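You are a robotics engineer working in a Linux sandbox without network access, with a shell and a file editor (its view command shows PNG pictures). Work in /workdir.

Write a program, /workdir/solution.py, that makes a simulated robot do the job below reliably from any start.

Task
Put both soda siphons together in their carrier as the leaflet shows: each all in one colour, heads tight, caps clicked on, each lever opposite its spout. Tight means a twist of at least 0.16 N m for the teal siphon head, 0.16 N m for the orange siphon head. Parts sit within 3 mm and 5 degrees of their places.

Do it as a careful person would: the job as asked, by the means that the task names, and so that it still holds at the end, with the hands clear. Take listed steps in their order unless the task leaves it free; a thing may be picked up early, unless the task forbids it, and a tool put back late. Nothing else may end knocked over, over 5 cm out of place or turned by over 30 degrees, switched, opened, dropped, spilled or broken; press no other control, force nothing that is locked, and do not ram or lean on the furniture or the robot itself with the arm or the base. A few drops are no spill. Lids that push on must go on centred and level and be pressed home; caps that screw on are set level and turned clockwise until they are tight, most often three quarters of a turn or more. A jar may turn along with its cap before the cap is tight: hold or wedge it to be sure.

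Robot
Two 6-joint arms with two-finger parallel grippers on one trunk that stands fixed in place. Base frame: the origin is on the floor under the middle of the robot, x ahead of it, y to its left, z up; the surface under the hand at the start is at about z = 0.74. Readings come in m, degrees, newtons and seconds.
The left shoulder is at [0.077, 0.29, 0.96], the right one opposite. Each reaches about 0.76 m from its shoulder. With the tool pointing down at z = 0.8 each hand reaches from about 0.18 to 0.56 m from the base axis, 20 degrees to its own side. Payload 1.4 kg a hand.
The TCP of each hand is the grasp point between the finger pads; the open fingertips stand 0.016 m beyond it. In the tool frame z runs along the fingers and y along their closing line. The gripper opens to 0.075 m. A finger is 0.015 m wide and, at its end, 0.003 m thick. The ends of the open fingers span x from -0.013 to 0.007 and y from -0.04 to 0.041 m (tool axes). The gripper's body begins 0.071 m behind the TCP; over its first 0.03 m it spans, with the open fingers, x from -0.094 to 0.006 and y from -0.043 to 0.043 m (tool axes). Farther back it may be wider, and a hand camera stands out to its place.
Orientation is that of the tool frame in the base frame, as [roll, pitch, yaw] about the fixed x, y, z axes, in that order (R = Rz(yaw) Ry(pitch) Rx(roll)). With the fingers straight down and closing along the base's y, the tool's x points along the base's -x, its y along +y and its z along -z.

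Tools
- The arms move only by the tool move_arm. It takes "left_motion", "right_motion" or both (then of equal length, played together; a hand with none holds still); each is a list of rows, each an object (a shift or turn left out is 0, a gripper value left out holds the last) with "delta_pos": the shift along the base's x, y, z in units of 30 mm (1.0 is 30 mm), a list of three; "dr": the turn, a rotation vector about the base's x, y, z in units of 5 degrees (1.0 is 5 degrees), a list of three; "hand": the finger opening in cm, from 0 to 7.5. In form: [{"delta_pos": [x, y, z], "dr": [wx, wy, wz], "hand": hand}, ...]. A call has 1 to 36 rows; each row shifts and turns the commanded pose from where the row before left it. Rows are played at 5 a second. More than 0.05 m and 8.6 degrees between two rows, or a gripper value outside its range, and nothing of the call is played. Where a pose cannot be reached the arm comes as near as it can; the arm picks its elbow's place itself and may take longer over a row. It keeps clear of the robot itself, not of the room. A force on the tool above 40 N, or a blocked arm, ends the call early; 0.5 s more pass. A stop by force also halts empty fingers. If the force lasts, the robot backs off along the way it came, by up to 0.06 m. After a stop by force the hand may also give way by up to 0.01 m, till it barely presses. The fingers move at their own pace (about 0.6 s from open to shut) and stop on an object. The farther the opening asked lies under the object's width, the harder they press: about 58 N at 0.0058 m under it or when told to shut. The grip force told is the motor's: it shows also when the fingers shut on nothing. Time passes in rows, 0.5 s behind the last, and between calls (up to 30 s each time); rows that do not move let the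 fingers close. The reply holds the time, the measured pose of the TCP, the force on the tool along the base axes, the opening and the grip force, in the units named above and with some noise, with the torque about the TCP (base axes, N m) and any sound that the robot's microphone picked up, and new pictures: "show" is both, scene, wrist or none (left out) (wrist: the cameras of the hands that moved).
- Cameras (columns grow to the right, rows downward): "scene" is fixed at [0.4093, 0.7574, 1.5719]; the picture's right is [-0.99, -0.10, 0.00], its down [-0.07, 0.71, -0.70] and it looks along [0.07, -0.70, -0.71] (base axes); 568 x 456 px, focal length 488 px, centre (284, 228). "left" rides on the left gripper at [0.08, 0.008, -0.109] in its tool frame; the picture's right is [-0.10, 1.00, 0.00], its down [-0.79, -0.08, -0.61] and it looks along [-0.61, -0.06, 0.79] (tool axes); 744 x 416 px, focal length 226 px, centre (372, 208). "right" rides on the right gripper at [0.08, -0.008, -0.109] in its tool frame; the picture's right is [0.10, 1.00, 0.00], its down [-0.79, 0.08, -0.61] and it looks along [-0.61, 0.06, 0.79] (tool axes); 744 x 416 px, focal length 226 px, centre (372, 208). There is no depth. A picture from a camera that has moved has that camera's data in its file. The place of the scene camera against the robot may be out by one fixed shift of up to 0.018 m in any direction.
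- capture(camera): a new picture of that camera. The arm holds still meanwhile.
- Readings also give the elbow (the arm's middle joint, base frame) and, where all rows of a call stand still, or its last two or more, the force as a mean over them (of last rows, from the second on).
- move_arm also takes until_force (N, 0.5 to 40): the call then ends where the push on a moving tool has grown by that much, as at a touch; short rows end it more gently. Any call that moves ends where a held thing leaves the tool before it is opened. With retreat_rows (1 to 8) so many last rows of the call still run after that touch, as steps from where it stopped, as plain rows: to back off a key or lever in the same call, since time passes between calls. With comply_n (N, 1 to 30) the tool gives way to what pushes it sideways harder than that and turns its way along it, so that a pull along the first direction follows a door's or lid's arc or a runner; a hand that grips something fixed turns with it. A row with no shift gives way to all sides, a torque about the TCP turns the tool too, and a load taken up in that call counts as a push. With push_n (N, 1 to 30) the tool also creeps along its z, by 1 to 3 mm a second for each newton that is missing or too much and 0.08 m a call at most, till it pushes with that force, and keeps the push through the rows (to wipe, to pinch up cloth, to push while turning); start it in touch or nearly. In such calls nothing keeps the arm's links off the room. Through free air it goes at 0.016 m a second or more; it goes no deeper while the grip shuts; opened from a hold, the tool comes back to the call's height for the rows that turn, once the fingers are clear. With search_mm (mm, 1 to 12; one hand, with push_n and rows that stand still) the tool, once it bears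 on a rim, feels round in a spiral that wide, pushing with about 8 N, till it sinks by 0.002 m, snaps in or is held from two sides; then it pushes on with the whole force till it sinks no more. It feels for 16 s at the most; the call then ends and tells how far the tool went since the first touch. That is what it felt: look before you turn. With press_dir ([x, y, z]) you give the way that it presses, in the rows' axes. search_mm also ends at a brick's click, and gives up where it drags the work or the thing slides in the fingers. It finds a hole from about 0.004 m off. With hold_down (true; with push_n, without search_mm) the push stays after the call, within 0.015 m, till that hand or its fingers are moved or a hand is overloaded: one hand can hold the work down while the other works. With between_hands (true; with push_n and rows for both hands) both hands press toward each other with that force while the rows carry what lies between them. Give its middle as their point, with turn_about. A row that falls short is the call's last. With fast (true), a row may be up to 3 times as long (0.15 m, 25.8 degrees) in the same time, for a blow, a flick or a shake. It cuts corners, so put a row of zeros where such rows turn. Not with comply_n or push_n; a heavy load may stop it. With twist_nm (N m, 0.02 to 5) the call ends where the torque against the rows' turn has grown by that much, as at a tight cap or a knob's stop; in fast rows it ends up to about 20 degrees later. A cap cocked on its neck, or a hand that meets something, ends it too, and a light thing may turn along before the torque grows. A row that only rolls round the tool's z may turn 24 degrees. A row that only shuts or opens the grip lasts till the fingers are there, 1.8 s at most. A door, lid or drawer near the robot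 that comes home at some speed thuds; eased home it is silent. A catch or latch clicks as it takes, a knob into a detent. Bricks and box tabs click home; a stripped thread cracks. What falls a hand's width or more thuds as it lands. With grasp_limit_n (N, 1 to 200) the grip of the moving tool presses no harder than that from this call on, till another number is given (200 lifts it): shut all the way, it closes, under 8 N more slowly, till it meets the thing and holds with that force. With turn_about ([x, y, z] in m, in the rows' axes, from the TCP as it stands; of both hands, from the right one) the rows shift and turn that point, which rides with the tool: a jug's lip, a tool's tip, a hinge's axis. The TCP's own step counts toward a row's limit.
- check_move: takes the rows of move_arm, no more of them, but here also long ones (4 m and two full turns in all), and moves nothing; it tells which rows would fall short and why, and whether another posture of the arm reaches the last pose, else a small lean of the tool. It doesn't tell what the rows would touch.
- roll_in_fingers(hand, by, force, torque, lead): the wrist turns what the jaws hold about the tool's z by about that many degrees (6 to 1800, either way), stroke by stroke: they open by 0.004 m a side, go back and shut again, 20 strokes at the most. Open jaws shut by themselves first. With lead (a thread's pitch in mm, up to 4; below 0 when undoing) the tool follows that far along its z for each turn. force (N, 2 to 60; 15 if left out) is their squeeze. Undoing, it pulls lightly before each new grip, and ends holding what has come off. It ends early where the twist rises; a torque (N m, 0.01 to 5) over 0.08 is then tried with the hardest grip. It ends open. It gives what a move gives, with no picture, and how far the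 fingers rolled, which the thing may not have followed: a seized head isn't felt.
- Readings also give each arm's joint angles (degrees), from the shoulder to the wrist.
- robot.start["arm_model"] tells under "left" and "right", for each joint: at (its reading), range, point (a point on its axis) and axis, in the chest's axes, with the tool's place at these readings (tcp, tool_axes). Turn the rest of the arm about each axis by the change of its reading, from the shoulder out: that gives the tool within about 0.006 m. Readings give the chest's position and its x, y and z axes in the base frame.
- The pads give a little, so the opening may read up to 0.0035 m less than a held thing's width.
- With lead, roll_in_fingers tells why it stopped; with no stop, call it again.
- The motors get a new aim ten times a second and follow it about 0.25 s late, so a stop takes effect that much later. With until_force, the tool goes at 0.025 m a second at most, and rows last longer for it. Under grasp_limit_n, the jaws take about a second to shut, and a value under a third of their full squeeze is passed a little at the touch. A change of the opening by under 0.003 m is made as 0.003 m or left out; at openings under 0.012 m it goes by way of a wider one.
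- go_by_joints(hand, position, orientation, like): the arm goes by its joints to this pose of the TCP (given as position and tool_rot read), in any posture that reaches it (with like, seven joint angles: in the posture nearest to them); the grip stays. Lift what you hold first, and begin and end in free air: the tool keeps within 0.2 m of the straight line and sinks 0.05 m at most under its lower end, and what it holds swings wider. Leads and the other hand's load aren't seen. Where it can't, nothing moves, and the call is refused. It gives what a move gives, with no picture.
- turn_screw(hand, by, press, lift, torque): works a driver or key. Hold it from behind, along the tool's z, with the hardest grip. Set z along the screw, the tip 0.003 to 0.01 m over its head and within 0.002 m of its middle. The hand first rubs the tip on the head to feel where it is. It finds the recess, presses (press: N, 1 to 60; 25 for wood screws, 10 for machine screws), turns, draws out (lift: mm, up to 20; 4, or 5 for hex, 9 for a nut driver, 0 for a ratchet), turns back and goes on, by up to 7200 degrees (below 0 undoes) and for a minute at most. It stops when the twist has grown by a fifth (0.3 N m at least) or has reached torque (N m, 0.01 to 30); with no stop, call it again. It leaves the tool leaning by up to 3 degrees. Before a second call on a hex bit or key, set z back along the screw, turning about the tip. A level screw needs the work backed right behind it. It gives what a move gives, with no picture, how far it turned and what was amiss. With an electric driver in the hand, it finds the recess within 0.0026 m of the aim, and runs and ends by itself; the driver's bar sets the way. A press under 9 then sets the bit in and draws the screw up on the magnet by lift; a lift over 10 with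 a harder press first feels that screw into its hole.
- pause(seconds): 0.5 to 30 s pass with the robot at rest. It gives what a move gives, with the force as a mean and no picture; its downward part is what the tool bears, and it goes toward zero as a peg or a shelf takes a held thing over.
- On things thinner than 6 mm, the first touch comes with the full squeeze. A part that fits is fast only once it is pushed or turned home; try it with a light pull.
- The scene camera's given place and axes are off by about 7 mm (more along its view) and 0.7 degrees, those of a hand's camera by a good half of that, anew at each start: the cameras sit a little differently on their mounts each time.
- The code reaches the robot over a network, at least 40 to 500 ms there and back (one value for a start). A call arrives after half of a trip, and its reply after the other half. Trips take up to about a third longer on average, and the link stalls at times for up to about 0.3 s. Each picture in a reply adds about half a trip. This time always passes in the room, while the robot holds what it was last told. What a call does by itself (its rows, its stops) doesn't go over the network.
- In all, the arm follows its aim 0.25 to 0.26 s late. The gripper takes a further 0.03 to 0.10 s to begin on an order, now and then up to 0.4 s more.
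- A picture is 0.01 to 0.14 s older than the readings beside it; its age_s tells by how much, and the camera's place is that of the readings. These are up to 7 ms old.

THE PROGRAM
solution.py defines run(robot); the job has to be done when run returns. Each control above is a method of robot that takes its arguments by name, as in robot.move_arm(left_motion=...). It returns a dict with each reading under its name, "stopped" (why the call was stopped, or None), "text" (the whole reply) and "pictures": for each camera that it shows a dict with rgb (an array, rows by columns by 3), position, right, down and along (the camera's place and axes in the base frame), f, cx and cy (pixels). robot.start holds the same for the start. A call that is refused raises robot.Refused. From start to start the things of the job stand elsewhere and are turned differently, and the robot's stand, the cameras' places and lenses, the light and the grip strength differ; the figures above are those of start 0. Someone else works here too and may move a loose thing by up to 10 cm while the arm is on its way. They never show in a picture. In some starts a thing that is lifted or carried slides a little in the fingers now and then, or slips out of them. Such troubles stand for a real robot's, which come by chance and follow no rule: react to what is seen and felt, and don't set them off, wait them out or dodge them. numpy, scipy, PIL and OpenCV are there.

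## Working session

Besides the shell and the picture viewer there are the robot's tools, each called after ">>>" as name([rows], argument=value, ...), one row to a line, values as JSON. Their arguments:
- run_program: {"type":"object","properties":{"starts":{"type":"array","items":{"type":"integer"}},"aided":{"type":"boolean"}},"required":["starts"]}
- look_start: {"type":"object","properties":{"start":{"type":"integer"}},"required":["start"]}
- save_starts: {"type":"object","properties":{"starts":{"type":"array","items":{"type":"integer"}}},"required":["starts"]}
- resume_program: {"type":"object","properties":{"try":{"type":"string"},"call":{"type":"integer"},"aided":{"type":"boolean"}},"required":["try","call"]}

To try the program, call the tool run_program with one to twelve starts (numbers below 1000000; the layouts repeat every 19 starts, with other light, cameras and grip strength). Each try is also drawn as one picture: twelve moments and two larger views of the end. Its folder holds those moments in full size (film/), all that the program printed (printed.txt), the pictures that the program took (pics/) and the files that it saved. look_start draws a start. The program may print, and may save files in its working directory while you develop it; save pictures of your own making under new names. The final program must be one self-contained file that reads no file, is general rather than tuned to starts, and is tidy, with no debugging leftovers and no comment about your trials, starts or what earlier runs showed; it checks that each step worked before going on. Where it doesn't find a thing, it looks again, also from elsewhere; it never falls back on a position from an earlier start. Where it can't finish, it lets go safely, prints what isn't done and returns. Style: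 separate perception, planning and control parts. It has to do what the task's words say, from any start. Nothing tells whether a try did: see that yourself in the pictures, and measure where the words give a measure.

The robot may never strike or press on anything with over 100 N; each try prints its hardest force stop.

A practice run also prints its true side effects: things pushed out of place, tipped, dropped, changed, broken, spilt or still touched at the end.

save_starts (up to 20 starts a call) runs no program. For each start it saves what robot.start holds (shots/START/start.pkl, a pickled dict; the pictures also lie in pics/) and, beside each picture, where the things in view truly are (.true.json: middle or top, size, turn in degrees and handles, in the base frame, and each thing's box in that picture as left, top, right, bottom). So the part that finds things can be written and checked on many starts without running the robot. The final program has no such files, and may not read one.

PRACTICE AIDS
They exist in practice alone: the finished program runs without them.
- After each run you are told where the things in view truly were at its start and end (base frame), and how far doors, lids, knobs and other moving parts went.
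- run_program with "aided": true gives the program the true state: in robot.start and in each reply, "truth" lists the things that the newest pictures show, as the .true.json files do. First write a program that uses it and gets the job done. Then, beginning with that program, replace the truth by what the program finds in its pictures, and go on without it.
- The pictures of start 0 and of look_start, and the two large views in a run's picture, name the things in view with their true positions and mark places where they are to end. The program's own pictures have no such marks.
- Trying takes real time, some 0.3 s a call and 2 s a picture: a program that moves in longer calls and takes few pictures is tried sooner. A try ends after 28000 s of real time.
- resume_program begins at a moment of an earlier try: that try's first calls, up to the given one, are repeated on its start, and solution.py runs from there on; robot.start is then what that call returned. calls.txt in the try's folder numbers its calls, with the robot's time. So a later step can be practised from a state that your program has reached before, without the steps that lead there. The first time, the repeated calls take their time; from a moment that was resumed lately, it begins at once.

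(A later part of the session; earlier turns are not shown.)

```bash
cd /workdir && cat src/job.py | head -520
```

```text
# ======================================================================================
# Control: moving through free air and looking about
# ======================================================================================

# Tool poses of the left hand that overlook the table from a safe height: x, y, bearing, tilt, roll.
LOOKOUTS = [(0.35, 0.25, -10, 6, 70), (0.37, 0.12, -30, 8, -15), (0.48, 0.14, -10, 30, 10), (0.48, 0.4, -5, 30, -20), (0.34, 0.35, 15, 6, -60)]


class Scout:
    """Both arms and all cameras, working on the estimate of the world."""

    def __init__(self, robot):
        self.robot, self.world = robot, World(robot.start)
        self.arms = {hand: Arm(robot, self.world, hand) for hand in self.world.hands.values()}
        self.chance = np.random.default_rng(0)

    def go(self, hand, goal, gap=None):
        """Takes a hand to a posture if there is a free way."""
        route = find_route(self.world, hand, goal, max(hand.gap, gap or 0))
        if route is not None and (gap is not None or span(hand.reading, goal) > 0.02):
            self.arms[hand].follow_route(route, gap)
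        return route is not None

    def park(self, hand):
        return self.go(hand, parking_posture(self.world, hand))

    def travel(self, hand, postures, gap=None):
        """Takes a hand to the first of these postures; the other hand makes way for all of them."""
        other, widest = self.world.other(hand), max(hand.gap, gap or 0)
        if not np.isfinite(postures).all():
            return False
        crowded = min(clearance(hand, postures, widest, other.bodies()) - clearance(hand, postures, widest, [])) < -0.01
        return not crowded and self.go(hand, postures[0], gap) or self.park(other) and self.go(hand, postures[0], gap)

    def watch(self, hand, points, **wishes):
        """Takes a hand's camera to where it sees the points."""
        goal = find_viewpoint(self.world, hand, points, **wishes)
        return goal is not None and self.go(hand, goal)

    def look(self, name, with_fingers=False):
        picture = self.robot.capture(camera=name)['pictures'][name]
        return self.world.take_in(self.world.view_of(name, picture), with_fingers)

    def find(self, things, views, near=None):
        """Seeks in so many of the latest views those of the things that are unknown or were missed.

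        Returns the points where one of them may be, though the views don't settle it.
        """
        world = self.world
        finder, new, hints = Finder(world, world.views[-views:]), [], []
        for thing in [thing for thing in things if thing.missed or not thing.found]:
            hints += finder.find(thing, near)
            new += [thing] * thing.found
        for tube in world.tubes:
            if world.stand in new and not tube.found and not tube.upset:
                tube.reset(world.stand.T @ tube.berths[0][1], six((0.3 * MM, 0.3 * MM, 0), (DEG, DEG, 0)), Thing.SNUG, world.stand)
        for rider in [thing for thing in world.known() if any(support in new for support in thing.supports())]:
            rider.missed = False
        for view in finder.views if new else []:
            world.fit(view, new)
        return hints

    def tour(self, hand, wanted, scatter=0.0):
        """Looks over the hand's half of the table, seeking the wanted things in each picture."""
        sign = 1 if hand.side == 'left' else -1
        for k, lookout in enumerate(LOOKOUTS):
            x, y, bearing, tilt, roll = self.chance.normal(lookout, scatter * np.array([0.03, 0.06, 15, 6, 15]))
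            goal = hand.readings_for(tool_pose((x, sign * y, 0.99 + 0.03 * scatter), sign * bearing * DEG, tilt * DEG, sign * roll * DEG))
            if (np.isfinite(strain(goal)) and clearance(hand, goal[None], 0.075, obstacles_for(self.world, hand))[0] > 0.015
                    and self.travel(hand, goal[None], (0.075, 0.03)[k % 2])):
                self.look(hand.side, with_fingers=not scatter)
                for hint in self.find(wanted, 3)[:scatter > 0]:
                    self.glance(hint, nearest=0.22, least_drop=40 * DEG)
                    self.find(wanted, 2)
                if not scatter:
                    self.world.table_edge = Finder(self.world, self.world.views).table_edge() or self.world.table_edge
                elif all(thing.found for thing in wanted):
                    return
        self.park(hand)

    def survey(self):
        """Finds the big things first and learns the arms' errors from them, then finds the small ones."""
        world = self.world
        big = [world.carrier, *world.bottles, world.stand]
        for name in ('scene', *world.hands):
            self.look(name, with_fingers=True)
            world.table_edge = Finder(world, world.views).table_edge() or world.table_edge
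            self.find(big, 3)
        for hand in self.arms:
            self.tour(hand, big)
        self.look('scene')
        self.find(big, World.MEMORY)
        world.go_over()
        world.leaflet.reset(Finder(world, world.views).leaflet_pose(), np.zeros(6), Thing.SLIDES)
        wanted = [thing for thing in world.things if thing.kind != 'tube']
        self.find(wanted, World.MEMORY)
        for hand in self.arms:
            if not all(thing.found for thing in wanted):
                self.tour(hand, wanted, scatter=1.0)

    def empty_hands(self, point):
        """The hands that hold nothing, the one whose arm stands nearer to a point first."""
        return sorted((hand for hand in self.arms if self.world.load_of(hand) is None), key=lambda hand: norm(point - hand.foot.T[:3, 3]))

    def glance(self, point, **wishes):
        """Looks at a point from somewhere new, with an empty hand's camera if one can get there."""
        for hand in self.empty_hands(point):
            if self.watch(hand, np.array([point]), chance=self.chance, **wishes):
                return self.look(hand.side)
        return self.look('scene')

    def check_spin(self, thing, views):
        """Turns a head or cap to where its spout or lever shows in those of the latest views that look down on it.

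        Returns whether they show it clearly.
        """
        above = [view for view in self.world.views[-views:] if unit(view.camera.T[:3, 3] - thing.middle)[2] > 0.35]
        error, clear = Finder(self.world, above).spin_error(thing)
        thing.put(thing.T @ turn('z', error), thing.parent)
        return clear

    def read_spin(self, thing):
        self.look('scene')
        for views in (2, 3, 4):
            self.glance(thing.middle, through=[thing], least_drop=50 * DEG)
            if self.check_spin(thing, views):
                break

    def shows_in(self, part, support, seat, cameras):
        """Whether a part can be seen at about a seat in its support."""
        top = carry(seat, part.shape.skin.max(0) * UP)
        part.reset(seat, np.zeros(6), Thing.SNUG, support)
        part.loosen(six((0.7 * MM, 0.7 * MM, 1.5 * MM), DEG), pose(top))
        sightings = [self.look(name).get(part) for name in cameras]
        for _ in range(2):
            if not any(sighting and sighting.proves for sighting in sightings):
                sightings.append(self.glance(top, through=[part]).get(part))
        part.missed = not any(sighting and sighting.proves for sighting in sightings)
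        return not part.missed

    def search(self, thing):
        """Seeks a thing that is unknown or was missed: in the holes nearby, around its last place, then all over the table."""
        world, last, hints = self.world, thing.middle, []
        for support, place in [(thing.parent, inverse(thing.parent.T) @ thing.T)] if thing.supports() else thing.berths:
            if support in world.known() and norm((support.T @ place)[:2, 3] - last[:2]) < 0.06:
                if self.shows_in(thing, support, support.T @ place, ()):
                    return None if thing.kind in ROUND else self.read_spin(thing)
                thing.lose()
        for name in ('scene', *world.hands):
            self.look(name)
        for looks in range(3, 8) if thing.found or thing.upset else ():
            if looks > 3:
                self.glance(hints[0] if hints and looks % 2 else last, nearest=0.25, least_drop=40 * DEG)
            hints = self.find([thing], looks, near=(last, 0.14 + 0.04 * (looks - 3)))
            if thing.found:
                break
            thing.upset = True
        for hand in self.empty_hands(last) * 2:
            if not thing.found:
                self.tour(hand, [thing], scatter=1.0)
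        if not thing.found:
            raise Setback(f'the {thing.name} is nowhere to be seen')
        thing.upset = True

    def review(self, things):
        """Searches for those of the things that are in doubt, each after what it stands on."""
        for thing in things:
            for each in (*thing.supports()[::-1], thing):
                if (each.missed or not each.found) and each.parent not in self.arms:
                    self.search(each)


# ======================================================================================
# Control: taking things and putting them down
# ======================================================================================

# For each kind of part: the grip's force in N, how much that may squash it, and how high it is lifted.
HANDLING = {'bottle': (40, 5 * MM, 0.063), 'seal': (1.5, 9 * MM, 0.04), 'tube': (20, 5 * MM, 0.075),
            'head': (40, 5 * MM, 0.045), 'pin': (25, 5 * MM, 0.04), 'cap': (25, 5 * MM, 0.04)}


class Handler(Scout):
    """Moves loose parts."""

    def hover(self, hand, tool, rise, gap=None):
        """Takes a hand to straight above a pose."""
        if not self.travel(hand, hand.readings_for(shift(z=[rise, 0]) @ tool), gap):
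            raise Setback(f'the {hand.name} finds no free way')
        self.arms[hand].clear_height = tool[2, 3] + rise

    def rise(self, hand):
        """Lifts a hand straight up from among the things, as far as it reaches. An empty finger that snags is drawn back first."""
        arm = self.arms[hand]
        heights = np.linspace(arm.clear_height - hand.T[2, 3], 0, 12)
        reached = np.isfinite(strain(hand.readings_for(shift(z=heights) @ hand.T), DEG))
        if reached.any() and heights[reached][0] > 5 * MM:
            low, high = hand.T, shift(z=heights[reached][0]) @ hand.T
            arm.glide(high)
            if high[2, 3] - hand.T[2, 3] > 0.014 and not arm.shut:
                for tool in (shift(z=3 * MM) @ low, shift(z=3 * MM) @ low @ shift(z=-0.035), high @ shift(z=-0.035)):
                    arm.glide(tool)

    def check_sight(self, hand, *things):
        """Looks with a hand's camera, and makes sure that the things are still where they are believed."""
        self.arms[hand].check_grip()
        for load in self.world.loads():
            load.shake(3 if load.missed else 0.3)
        self.look(hand.side)
        for thing in things:
            if thing.missed:
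                raise Setback(f"the {thing.name} isn't where it was")

    def approach(self, part, leg):
        """Brings the fingers to a part. Returns False if it turns out to lie too far from where the leg was planned."""
        hand, arm = leg.hand, self.arms[leg.hand]
        grasp = inverse(part.T) @ leg.tool
        self.hover(hand, leg.tool, leg.rise, leg.gap)
        for thing in (part, *part.supports()):
            thing.shake()
        self.check_sight(hand, part, *part.supports())
        if (abs(mismatch(leg.tool, part.T @ grasp)) > six(0.01, 8 * DEG)).any():
            return False
        arm.trim(shift(z=leg.rise) @ part.T @ grasp, six((3 * MM, 3 * MM, 12 * MM), 4 * DEG), pulses=5)
        arm.glide(shift(z=4 * MM) @ part.T @ grasp)
        self.check_sight(hand)
        arm.trim(part.T @ grasp, six(MM, 2 * DEG))
        return True

    def take(self, part, leg):
        """Gets hold of a part and lifts it. The fingers centre it, and in a proper grasp they square it up."""
        if not self.approach(part, leg):
            return
        hand, (force, squash, _) = leg.hand, HANDLING[part.kind]
        self.arms[hand].fingers(0, force)
        if hand.gap < 2 * MM or not (leg.makeshift or -squash < hand.gap - leg.width < 2 * MM):
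            part.shake(4)
            raise Setback(f'the fingers missed the {part.name}')
        held = inverse(hand.T) @ part.T
        if leg.makeshift:
            held = shift(y=-(held @ leg.grasp)[1, 3]) @ held
        else:
            nearest = held[:3, 3] - (held[:3, 3] @ held[:3, 2]) * held[:3, 2]
            squaring = np.cross(held[:3, 2], held[:3, 2] * (1, 0, 1))
            held = shift(y=-nearest[1]) @ about(nearest, displacement(six(0, squaring))) @ held
        part.reset(hand.T @ held, np.zeros(6), Thing.IN_GRIP, hand)
        part.shake(3 if leg.makeshift else 1)
        self.rise(hand)
        self.check_sight(hand, part)

    def release(self, hand, part, support, play):
        part.attach(support, play)
        self.arms[hand].fingers(hand.gap + OPENING)

    def set_down(self, part, leg):
        """Puts a held part on the table; one that has shifted out of sight is let go a little higher."""
        hand, arm = leg.hand, self.arms[leg.hand]
        self.hover(hand, leg.tool, leg.rise)
        self.check_sight(hand)
        arm.glide(shift(z=7 * MM) @ leg.place @ inverse(part.T) @ hand.T, free=not part.missed)
        self.check_sight(hand)
        if not part.missed:
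            arm.trim(shift(z=MM) @ leg.place @ inverse(part.T) @ hand.T, six((5 * MM, 5 * MM, 1.2 * MM), (1.5 * DEG, 1.5 * DEG, 4 * DEG)), part.middle)
        drop = carry(leg.place, part.shape.solids[0].skin)[:, 2].min() - TABLE
        landing = pose((part.middle - carry(leg.place, part.shape.middle)) * (1, 1, 0) - drop * UP) @ leg.place
        self.release(hand, part, None, Thing.SLIDES)
        part.reset(landing, 2 * Thing.SLIDES + (abs(landing[2, 2]) < 0.5) * six(0.2 * MM, DEG), Thing.SLIDES)
        part.upset = True
        self.rise(hand)
        self.check_sight(hand, part)

    def put_aside(self, part):
        """Sets a held part down on a free spot of the table."""
        tables = table_poses(self.world, part)
        for drop in (0, 0.008, 0.02) if tables else ():
            leg = Transfer(self.world, part, shift(z=drop) @ np.concatenate(tables), (0, 0.045)).best_leg()
            if leg is not None:
                return self.set_down(part, leg)
        raise Setback(f'there is nowhere to put the {part.name} down')

    def fetch(self, part):
        """Moves a part that lies awkwardly on the table to a better place, by whatever hold can be had."""
        leg = any_take(self.world, part)
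        if leg is None:
            part.missed = True
            raise Setback(f'no hand can get at the {part.name}')
        self.take(part, leg)
        if part.parent in self.arms:
            self.put_aside(part)

    def bring(self, part, goals, rises):
        """Gets hold of a part so that it can go to one of the goals, and hovers with it over that one."""
        for _ in range(9):
            if part.kind == 'cap' and part.parent not in self.arms and abs(part.T[2, 2]) > 0.5:
                self.read_spin(part)
            leg = next_leg(self.world, part, goals(), rises())
            if leg is None and part.parent is None:
                self.fetch(part)
            elif leg is None:
                break
            elif part.parent not in self.arms:
                self.take(part, leg)
            elif leg.at_goal:
                self.hover(leg.hand, leg.tool, leg.rise)
                return leg.hand
            else:
                self.set_down(part, leg)
        raise Setback(f'there is no way to bring the {part.name} to its place')

    def recover(self):
        """After a setback, makes sure of what the hands still hold, and lifts them from among the things."""
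        next(iter(self.arms.values())).wait(1.5)
        for hand, arm in self.arms.items():
            with contextlib.suppress(Setback):
                arm.check_grip()
            if arm.shut and self.world.load_of(hand) is None:
                arm.fingers(max(arm.opening, hand.gap + 0.008))
            with contextlib.suppress(Setback):
                self.rise(hand)


# ======================================================================================
# The job: fitting a part to its base
# ======================================================================================

class Joint:
    """How a part sits on its base: where, how deep in, how high above that it is clear, and how nearly it must be aimed."""

    def __init__(self, part, base, place, depth, rise, aim):
        self.part, self.base, self.place = part, base, place
        self.depth, self.rise, self.aim = depth * MM, rise * MM, aim * MM
        self.confirmed, self.clicked, self.aligned, self.tries = False, False, False, 0
        part.berths.append((base, place))

    def made(self):
        return self.confirmed and self.part.found and self.part.parent is self.base and not self.part.missed

    def goals(self):
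        return self.base.T @ self.place @ turn('z', SPINS[:1 if self.part.kind == 'cap' else None])

    def rises(self):
        """How high the part must be lifted from where it is, and from how high it comes down on its base."""
        return self.rise if self.part.parent is self.base else HANDLING[self.part.kind][2], self.rise

    def seat(self, height=0.0):
        """The part's pose at a height above its home; all but caps may keep the turn that they have."""
        T = self.base.T @ self.place
        spin = 0 if self.part.kind == 'cap' else heading((inverse(T) @ self.part.T)[:2, 0])
        return T @ turn('z', spin) @ shift(z=height)

    def tool(self, height):
        """The pose of the hand that holds the part there."""
        return self.seat(height) @ inverse(self.part.T) @ self.part.parent.T

    def offset(self):
        """Where the part is, seen from its seat."""
        return mismatch(np.eye(4), inverse(self.seat()) @ self.part.T)


class Fitter(Handler):
    """Fits parts together."""

    def call_observer(self, hand, joint):
        """Brings the other hand's camera to see the joint from the side. Returns the cameras that see it."""
        other, seated = self.world.other(hand), hand.readings_for(joint.tool(0))
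        points = carry(joint.seat(), np.outer([0.004, 0.008, 0.012], UP) + joint.depth * UP)
        watched = self.watch(other, points, across=unit((points[0] - hand.camera.T[:3, 3]) * (1, 1, 0)),
                             also_clear=hand.bodies(seated) if np.isfinite(seated).all() else (), through=[joint.part],
                             chance=self.chance if joint.tries > 1 else None)
        return [other.side if watched else 'scene']

    def look_at_joint(self, hand, joint, cameras):
        self.check_sight(hand, joint.part, joint.base)
        for name in cameras:
            self.look(name)
            if joint.part.missed and name != 'scene':
                raise Setback(f'the {joint.part.name} has shifted in the fingers')

    def line_up(self, hand, joint, cameras):
        """Holds the part square to its base, a little above the hole."""
        arm, height = self.arms[hand], joint.depth + 0.012
        arm.glide(joint.tool(height))
        for k in range(2):
            self.look_at_joint(hand, joint, cameras)
            if joint.part.kind == 'cap' and k == 0:
                self.check_spin(joint.base, 3)
            turned = abs(joint.offset()[3:]).max()
            arm.trim(joint.tool(height), six((2 * MM, 2 * MM, 4 * MM), 1.2 * DEG), joint.part.T[:3, 3], pulses=8)
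            if turned < 5 * DEG:
                break
        arm.glide(joint.tool(joint.depth + 0.006), step=0.004)

    def enter(self, hand, joint, cameras):
        """Aims the part at its hole along the arc that the shoulder alone will give, then lowers it along that arc."""
        arm, part = self.arms[hand], joint.part
        tolerance = six((joint.aim, joint.aim, 1.5 * MM), (2.2 * DEG, 2.2 * DEG, 1.3 * DEG if part.kind == 'cap' else 5 * DEG))
        for looks in range(6):
            arc = joint_twists(hand.frames(hand.reading), joint.seat(joint.depth)[:3, 3])[:3, 1]
            start, axes = pose(-unit(arc) * 3.5 * MM) @ joint.tool(joint.depth), along(np.zeros(3), arc)[:3, :3]
            if looks and abs(arm.error(start, part.T[:3, 3], tolerance, axes)[0]).max() < 1.2 + 0.2 * looks:
                break
            arm.trim(start, tolerance, part.T[:3, 3], axes, pulses=14)
            self.look_at_joint(hand, joint, cameras)
        kicks = arm.kicks
        for _ in range(8):
            left = joint.offset()[2] - (joint.depth - 0.005)
            if left < 0.7 * MM:
                break
            arm.pulse(np.eye(6)[1] * min(left, 0.003) / norm(arc))
        arm.kicks = kicks  # kicks that met the base teach nothing about the joints
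        if joint.depth > 0.015:
            self.look_at_joint(hand, joint, cameras)
        if joint.offset()[2] > joint.depth - (0.8 if part.kind == 'seal' else 2.5) * MM:
            raise Setback(f"the {part.name} doesn't go in")

    def push_home(self, hand, joint):
        """Lowers a part that has entered, and presses it where it needs that."""
        arm, kind = self.arms[hand], joint.part.kind
        if kind == 'cap':
            arm.fingers(0, 50)
            arm.heard = ''
            for force in (18, 22, 26):
                if 'snap' not in arm.heard:
                    arm.press(force)
            joint.clicked = 'snap' in arm.heard
        elif kind == 'head':
            arm.press(5)
        else:
            for _ in range(2):
                if joint.offset()[2] > 2.5 * MM:
                    arm.glide(joint.tool(0), step=0.004 + 0.03 * joint.offset()[2], free=False)
        self.check_sight(hand, joint.part)
        if joint.offset()[2] > 6.5 * MM:
            raise Setback(f'the {joint.part.name} stops short of its seat')

    def confirm(self, joint, cameras):
        """Looks whether a part that is no longer held sits in its seat."""
        part, kind = joint.part, joint.part.kind
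        top, seat = part.shape.skin.max(0) * UP, joint.seat()
        if self.shows_in(part, joint.base, seat @ turn('z', joint.offset()[5]), cameras):
            aside, height = norm((carry(part.T, top) - carry(joint.seat(), top))[:2]), joint.offset()[2]
            allowed = {'bottle': 5, 'cap': 1.5 if joint.clicked else 0.8}.get(kind, 2.5) * MM
            joint.confirmed = aside < 3 * MM and height < allowed
        if joint.confirmed:
            play = 1.0 if kind in ('bottle', 'head') else 0.3
            part.expect(joint.seat(), six((play * MM, play * MM, (1.3 if kind == 'head' else 0.3) * MM), (play * DEG, play * DEG, 1)), joint.base)
        return joint.confirmed

    def fit(self, joint):
        """Brings a part to its base and puts it home."""
        part = joint.part
        joint.tries, joint.confirmed, joint.aligned = joint.tries + 1, False, False
        self.review([joint.base, part])
        if part.parent is joint.base and self.confirm(joint, ()):
            return
        for load in self.world.loads():
            if load is not part or joint.tries % 3 == 0:
                self.put_aside(load)
        self.review([part])
        hand = self.bring(part, joint.goals, joint.rises)
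        for thing in (joint.base, *joint.base.supports()):
            thing.shake()
        self.check_sight(hand, part, joint.base, *joint.base.supports())
        cameras = self.call_observer(hand, joint)
        self.line_up(hand, joint, cameras)
        self.enter(hand, joint, cameras)
        self.push_home(hand, joint)
        self.release(hand, part, joint.base, Thing.LOOSE)
        self.arms[hand].clear_height = hand.T[2, 3] + 0.04
        self.rise(hand)
        if not self.confirm(joint, [hand.side, *cameras]):
            raise Setback(f"the {part.name} doesn't sit in its place")


# ======================================================================================
# The job: screwing a head on
# ======================================================================================

class Thread:
    """A head on its bottle, and what is known of the turning so far."""
    PITCH, FOOT, SEAT = 0.003, 0.154, 0.145

    def __init__(self, joint):
        self.joint, self.head, self.bottle = joint, joint.part, joint.base
        self.turned, self.free_torques, self.hard_strokes, self.hard_turn = 0.0, [], 0, 0.0
        self.faced = False

    def height(self):
        return (inverse(self.bottle.T) @ self.head.T)[2, 3]

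    def tight(self):
        """The head is down on its seat, and has gone on resisting while the bottle was pressed into its pocket."""
        return self.hard_strokes >= 2 or self.hard_turn > 500 * DEG

    def advance(self, angle):
        """Moves the head's estimate by a clockwise turn."""
        sink = np.clip(self.PITCH * angle / (2 * math.pi), 0, max(self.height() - self.SEAT, 0))
        self.head.put(self.head.T @ turn('z', -angle) @ shift(z=-sink), self.bottle)
        self.head.loosen(six((0.2 * MM, 0.2 * MM, 0.1 * MM + 0.6 * sink), 0.3 * DEG), self.head.T)
        self.bottle.loosen(six((0.7 * MM, 0.7 * MM, 0), (0.2 * DEG, 0.2 * DEG, 0)), self.bottle.T)
        self.bottle.parent.shake()
        self.turned += angle


class Assembler(Fitter):
    """Takes the leaflet's steps in their order."""
    TRIES = 8

    def swing_to(self, sweep, bearing):
        """Takes the open fingers around the head to a bearing, and shuts them on it."""
        hand, arm, head = sweep.hand, self.arms[sweep.hand], sweep.head
        now = sweep.bearing()
        if norm(hand.T[:3, 3] - sweep.tool(now)[:3, 3]) > 0.012 or not sweep.last - 0.2 < now < sweep.first + 0.2:
            self.hover(hand, sweep.tool(bearing), 0.035, Sweep.OPEN + 0.01)
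            self.check_sight(hand, head)
            arm.trim(sweep.tool(bearing, 0.035), six((3 * MM, 3 * MM, 12 * MM), 4 * DEG), pulses=5)
            arm.glide(sweep.tool(bearing, 0.003))
        else:
            way = eased(3 + int(abs(bearing - now) / (6 * DEG)))
            arm.run(hand.readings_for(sweep.tool(now + (bearing - now) * way, 0.001 + 0.005 * np.sin(math.pi * way) ** 0.5)))
        self.check_sight(hand, head, head.parent)
```

```bash
cd /workdir && sed -n 520,700p src/job.py
```

```text
        self.check_sight(hand, head, head.parent)
        arm.trim(sweep.tool(bearing), six((1.5 * MM, 1.5 * MM, 1.2 * MM), (2.5 * DEG, 2.5 * DEG, 5 * DEG)))
        arm.fingers(0, 40)
        if not 22 * MM < hand.gap < 36 * MM:
            raise Setback(f'the fingers missed the {head.name}')

    def stroke(self, thread, sweep, angle, push, exactly=False):
        """Turns the head clockwise by an angle while pushing down. Returns the torque about the upright at the end."""
        hand, arm = sweep.hand, self.arms[sweep.hand]
        self.swing_to(sweep, (sweep.first + sweep.last + angle) / 2)
        start, way = sweep.bearing(), eased(4 + int(abs(angle) / (5 * DEG)))
        end = np.clip(start - angle, sweep.last - 2 * DEG, sweep.first + 2 * DEG)
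        rows = np.arange(len(way))
        pushes = np.minimum(push * np.minimum((rows + 1) / 4, 1), 10 + 2.5 * rows[::-1])
        try:
            torque = arm.bear_down(hand.readings_for(sweep.tool(start + (end - start) * way)), pushes)
            if exactly:
                arm.trim(sweep.tool(end), six(2 * MM, (2.5 * DEG, 2.5 * DEG, DEG)), pulses=5)
        finally:
            thread.advance(start - sweep.bearing())
        arm.fingers(Sweep.OPEN)
        return torque

    def sweep_for(self, thread):
        self.review([thread.head])
        sweep = find_sweep(self.world, thread.head)
        if sweep is None:
            raise Setback(f'no hand can turn the {thread.head.name}')
        other = self.world.other(sweep.hand)
        postures = sweep.hand.readings_for(sweep.tool(np.linspace(sweep.first, sweep.last, 9)))
        if clearance(sweep.hand, postures, Sweep.OPEN, other.bodies()).min() < 0.035:
            self.park(other)
        return sweep

    def tighten(self, thread):
        """Screws the head down stroke by stroke. Pushing down wedges the bottle against turning along."""
        sweep = self.sweep_for(thread)
        while not thread.tight():
            if thread.turned > 500 * DEG and thread.height() > thread.FOOT - 1.5 * MM:
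                thread.turned, thread.joint.confirmed = 0.0, False
                raise Setback(f"the {thread.head.name}'s thread doesn't take")
            if thread.turned > 2200 * DEG:
                raise Setback(f"the {thread.head.name} doesn't get tight")
            hard, before = thread.height() < thread.SEAT + 1.5 * MM or thread.turned > 1150 * DEG, thread.turned
            torque = self.stroke(thread, sweep, sweep.first - sweep.last, 20 if hard else 8)
            if not hard:
                thread.free_torques.append(torque)
            elif thread.height() < thread.SEAT + 1.2 * MM:
                thread.hard_turn += thread.turned - before
                thread.hard_strokes += torque > np.median(thread.free_torques or [0.1]) + 0.08
        thread.joint.place = shift(z=thread.SEAT)
        thread.head.expect(thread.joint.seat(), six(0.3 * MM, (0.3 * DEG, 0.3 * DEG, 1)), thread.bottle)

    def face_front(self, thread):
        """Turns the tight head on, with its bottle, till the spout points to the carrier's front."""
        head, carrier = thread.head, self.world.carrier
        for _ in range(4):
            for hand in self.arms:
                self.rise(hand)
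            self.read_spin(head)
            ahead = wrap(heading(head.T[:2, 0]) - heading(carrier.T[:2, 0] * -np.sign(carrier.T[0, 0])))
            if abs(ahead) < 3 * DEG:
                break
            angle, sweep = (ahead + 25 * DEG) % (2 * math.pi) - 25 * DEG, self.sweep_for(thread)
            for strokes in range(math.ceil(abs(angle) / (sweep.first - sweep.last)), 0, -1):
                before = thread.turned
                self.stroke(thread, sweep, angle / strokes, 2, exactly=strokes == 1)
                angle -= thread.turned - before
        thread.faced = True

    def align_lever(self, joint):
        """Looks whether a cap's lever is opposite the spout, and turns the cap if it isn't."""
        cap, head = joint.part, joint.base
        self.read_spin(cap)
        self.check_spin(head, 4)
        joint.aligned = abs(joint.offset()[5]) < 3.5 * DEG
        leg = None if joint.aligned else Transfer(self.world, cap, joint.goals(), (0.035, 0.035)).best_leg()
        if leg is not None and self.approach(cap, leg):
            hand, arm = leg.hand, self.arms[leg.hand]
            arm.fingers(0, 25)
            cap.attach(hand, Thing.IN_GRIP)
            try:
                arm.trim(joint.tool(0), six(2 * MM, (2.5 * DEG, 2.5 * DEG, DEG)), pulses=6)
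            finally:
                cap.reset(joint.seat() @ turn('z', joint.offset()[5]), Thing.SNUG, Thing.SNUG, head)
            arm.fingers(leg.gap)
            self.rise(hand)

    def clear_the_way(self):
        """Moves those parts elsewhere that the siphons would put out of reach once they stand in the carrier."""
        world = self.world
        siphons = [(part.shape, world.carrier.T @ shift(0, y, POCKET_FLOOR + z), 0) for y in (POCKET_Y, -POCKET_Y)
                   for part, z in ((world.bottles[0], 0), (world.heads[0], Thread.SEAT))]
        for part in (*world.seals, *world.heads, *world.pins, *world.caps):
            self.review([part])
            if part.parent in self.arms:
                self.put_aside(part)
            elif any_take(world, part, siphons) is None:
                self.fetch(part)

    def steps(self):
        """The leaflet's steps: what each is called, which siphon it is for, a test of whether it is done, and the action."""
        world = self.world
        seals, tubes, pins = (sorted(pair, key=lambda part: -part.T[1, 3]) for pair in (world.seals, world.tubes, world.pins))
        side = np.sign(world.carrier.T[1, 1])
        joints = ([Joint(bottle, world.carrier, shift(0, side * y, POCKET_FLOOR), 33, 63, 0.8) for bottle, y in zip(world.bottles, (POCKET_Y, -POCKET_Y))]
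                  + [Joint(*pair, shift(z=0.148), 7, 35, 0.35) for pair in zip(seals, world.bottles)]
                  + [Joint(*pair, shift(z=0.033), 130, 155, 0.4) for pair in zip(tubes, world.bottles)]
                  + [Joint(*pair, shift(z=Thread.FOOT), 9, 50, 0.45) for pair in zip(world.heads, world.bottles)]
                  + [Joint(*pair, shift(z=0.036), 20, 45, 0.35) for pair in zip(pins, world.heads)]
                  + [Joint(*pair, shift(z=0.0463), 9.5, 45, 0.35) for pair in zip(world.caps, world.heads)])
        steps = []
        for k, joint in enumerate(joints):
            colour = world.bottles[k % 2].colour
            steps.append(Step(f'fitting the {joint.part.kind}', colour, joint.made, functools.partial(self.fit, joint)))
            if joint.part.kind == 'head':
                thread = Thread(joint)
                steps += [Step('tightening the head', colour, thread.tight, functools.partial(self.tighten, thread)),
                          Step('turning the spout to the front', colour, lambda thread=thread: thread.faced, functools.partial(self.face_front, thread))]
            if joint.part.kind == 'cap':
                steps.append(Step('turning the lever opposite the spout', colour, lambda joint=joint: joint.made() and joint.aligned,
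                                  functools.partial(self.align_lever, joint)))
        return steps

    def attempt(self, action, recovering):
        """Returns whether an action went through without a setback."""
        try:
            if recovering:
                self.recover()
            action()
            return True
        except (Setback, ValueError) as setback:
            print(f'Setback: {setback}')
            return False

    def leave(self):
        """Puts down what is still held, and takes the hands clear."""
        for hand in self.arms:
            self.rise(hand)
        for load in self.world.loads():
            self.put_aside(load)
        for hand in self.arms:
            self.park(hand)

    def work(self):
        went_well = any(self.attempt(self.survey, k > 0) for k in range(3))
        went_well = any(self.attempt(self.clear_the_way, k > 0 or not went_well) for k in range(3))
        steps = self.steps()
        while (step := next(iter(open_steps(steps)), None)) and step.tries < self.TRIES:
            step.tries += 1
            went_well = self.attempt(step.action, not went_well)
        any(self.attempt(self.leave, k > 0 or not went_well) for k in range(3))
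        for step in open_steps(steps):
            print(f'Not done: {step.name} of the {step.colour} siphon')


class Step:
    def __init__(self, name, colour, done, action):
        self.name, self.colour, self.done, self.action, self.tries = name, colour, done, action, 0


def open_steps(steps):
    """The steps that aren't done, less those whose work a later step has already covered."""
    return [step for k, step in enumerate(steps) if not any(later.done() for later in steps[k:] if later.colour == step.colour)]


def run(robot):
    Assembler(robot).work()
```

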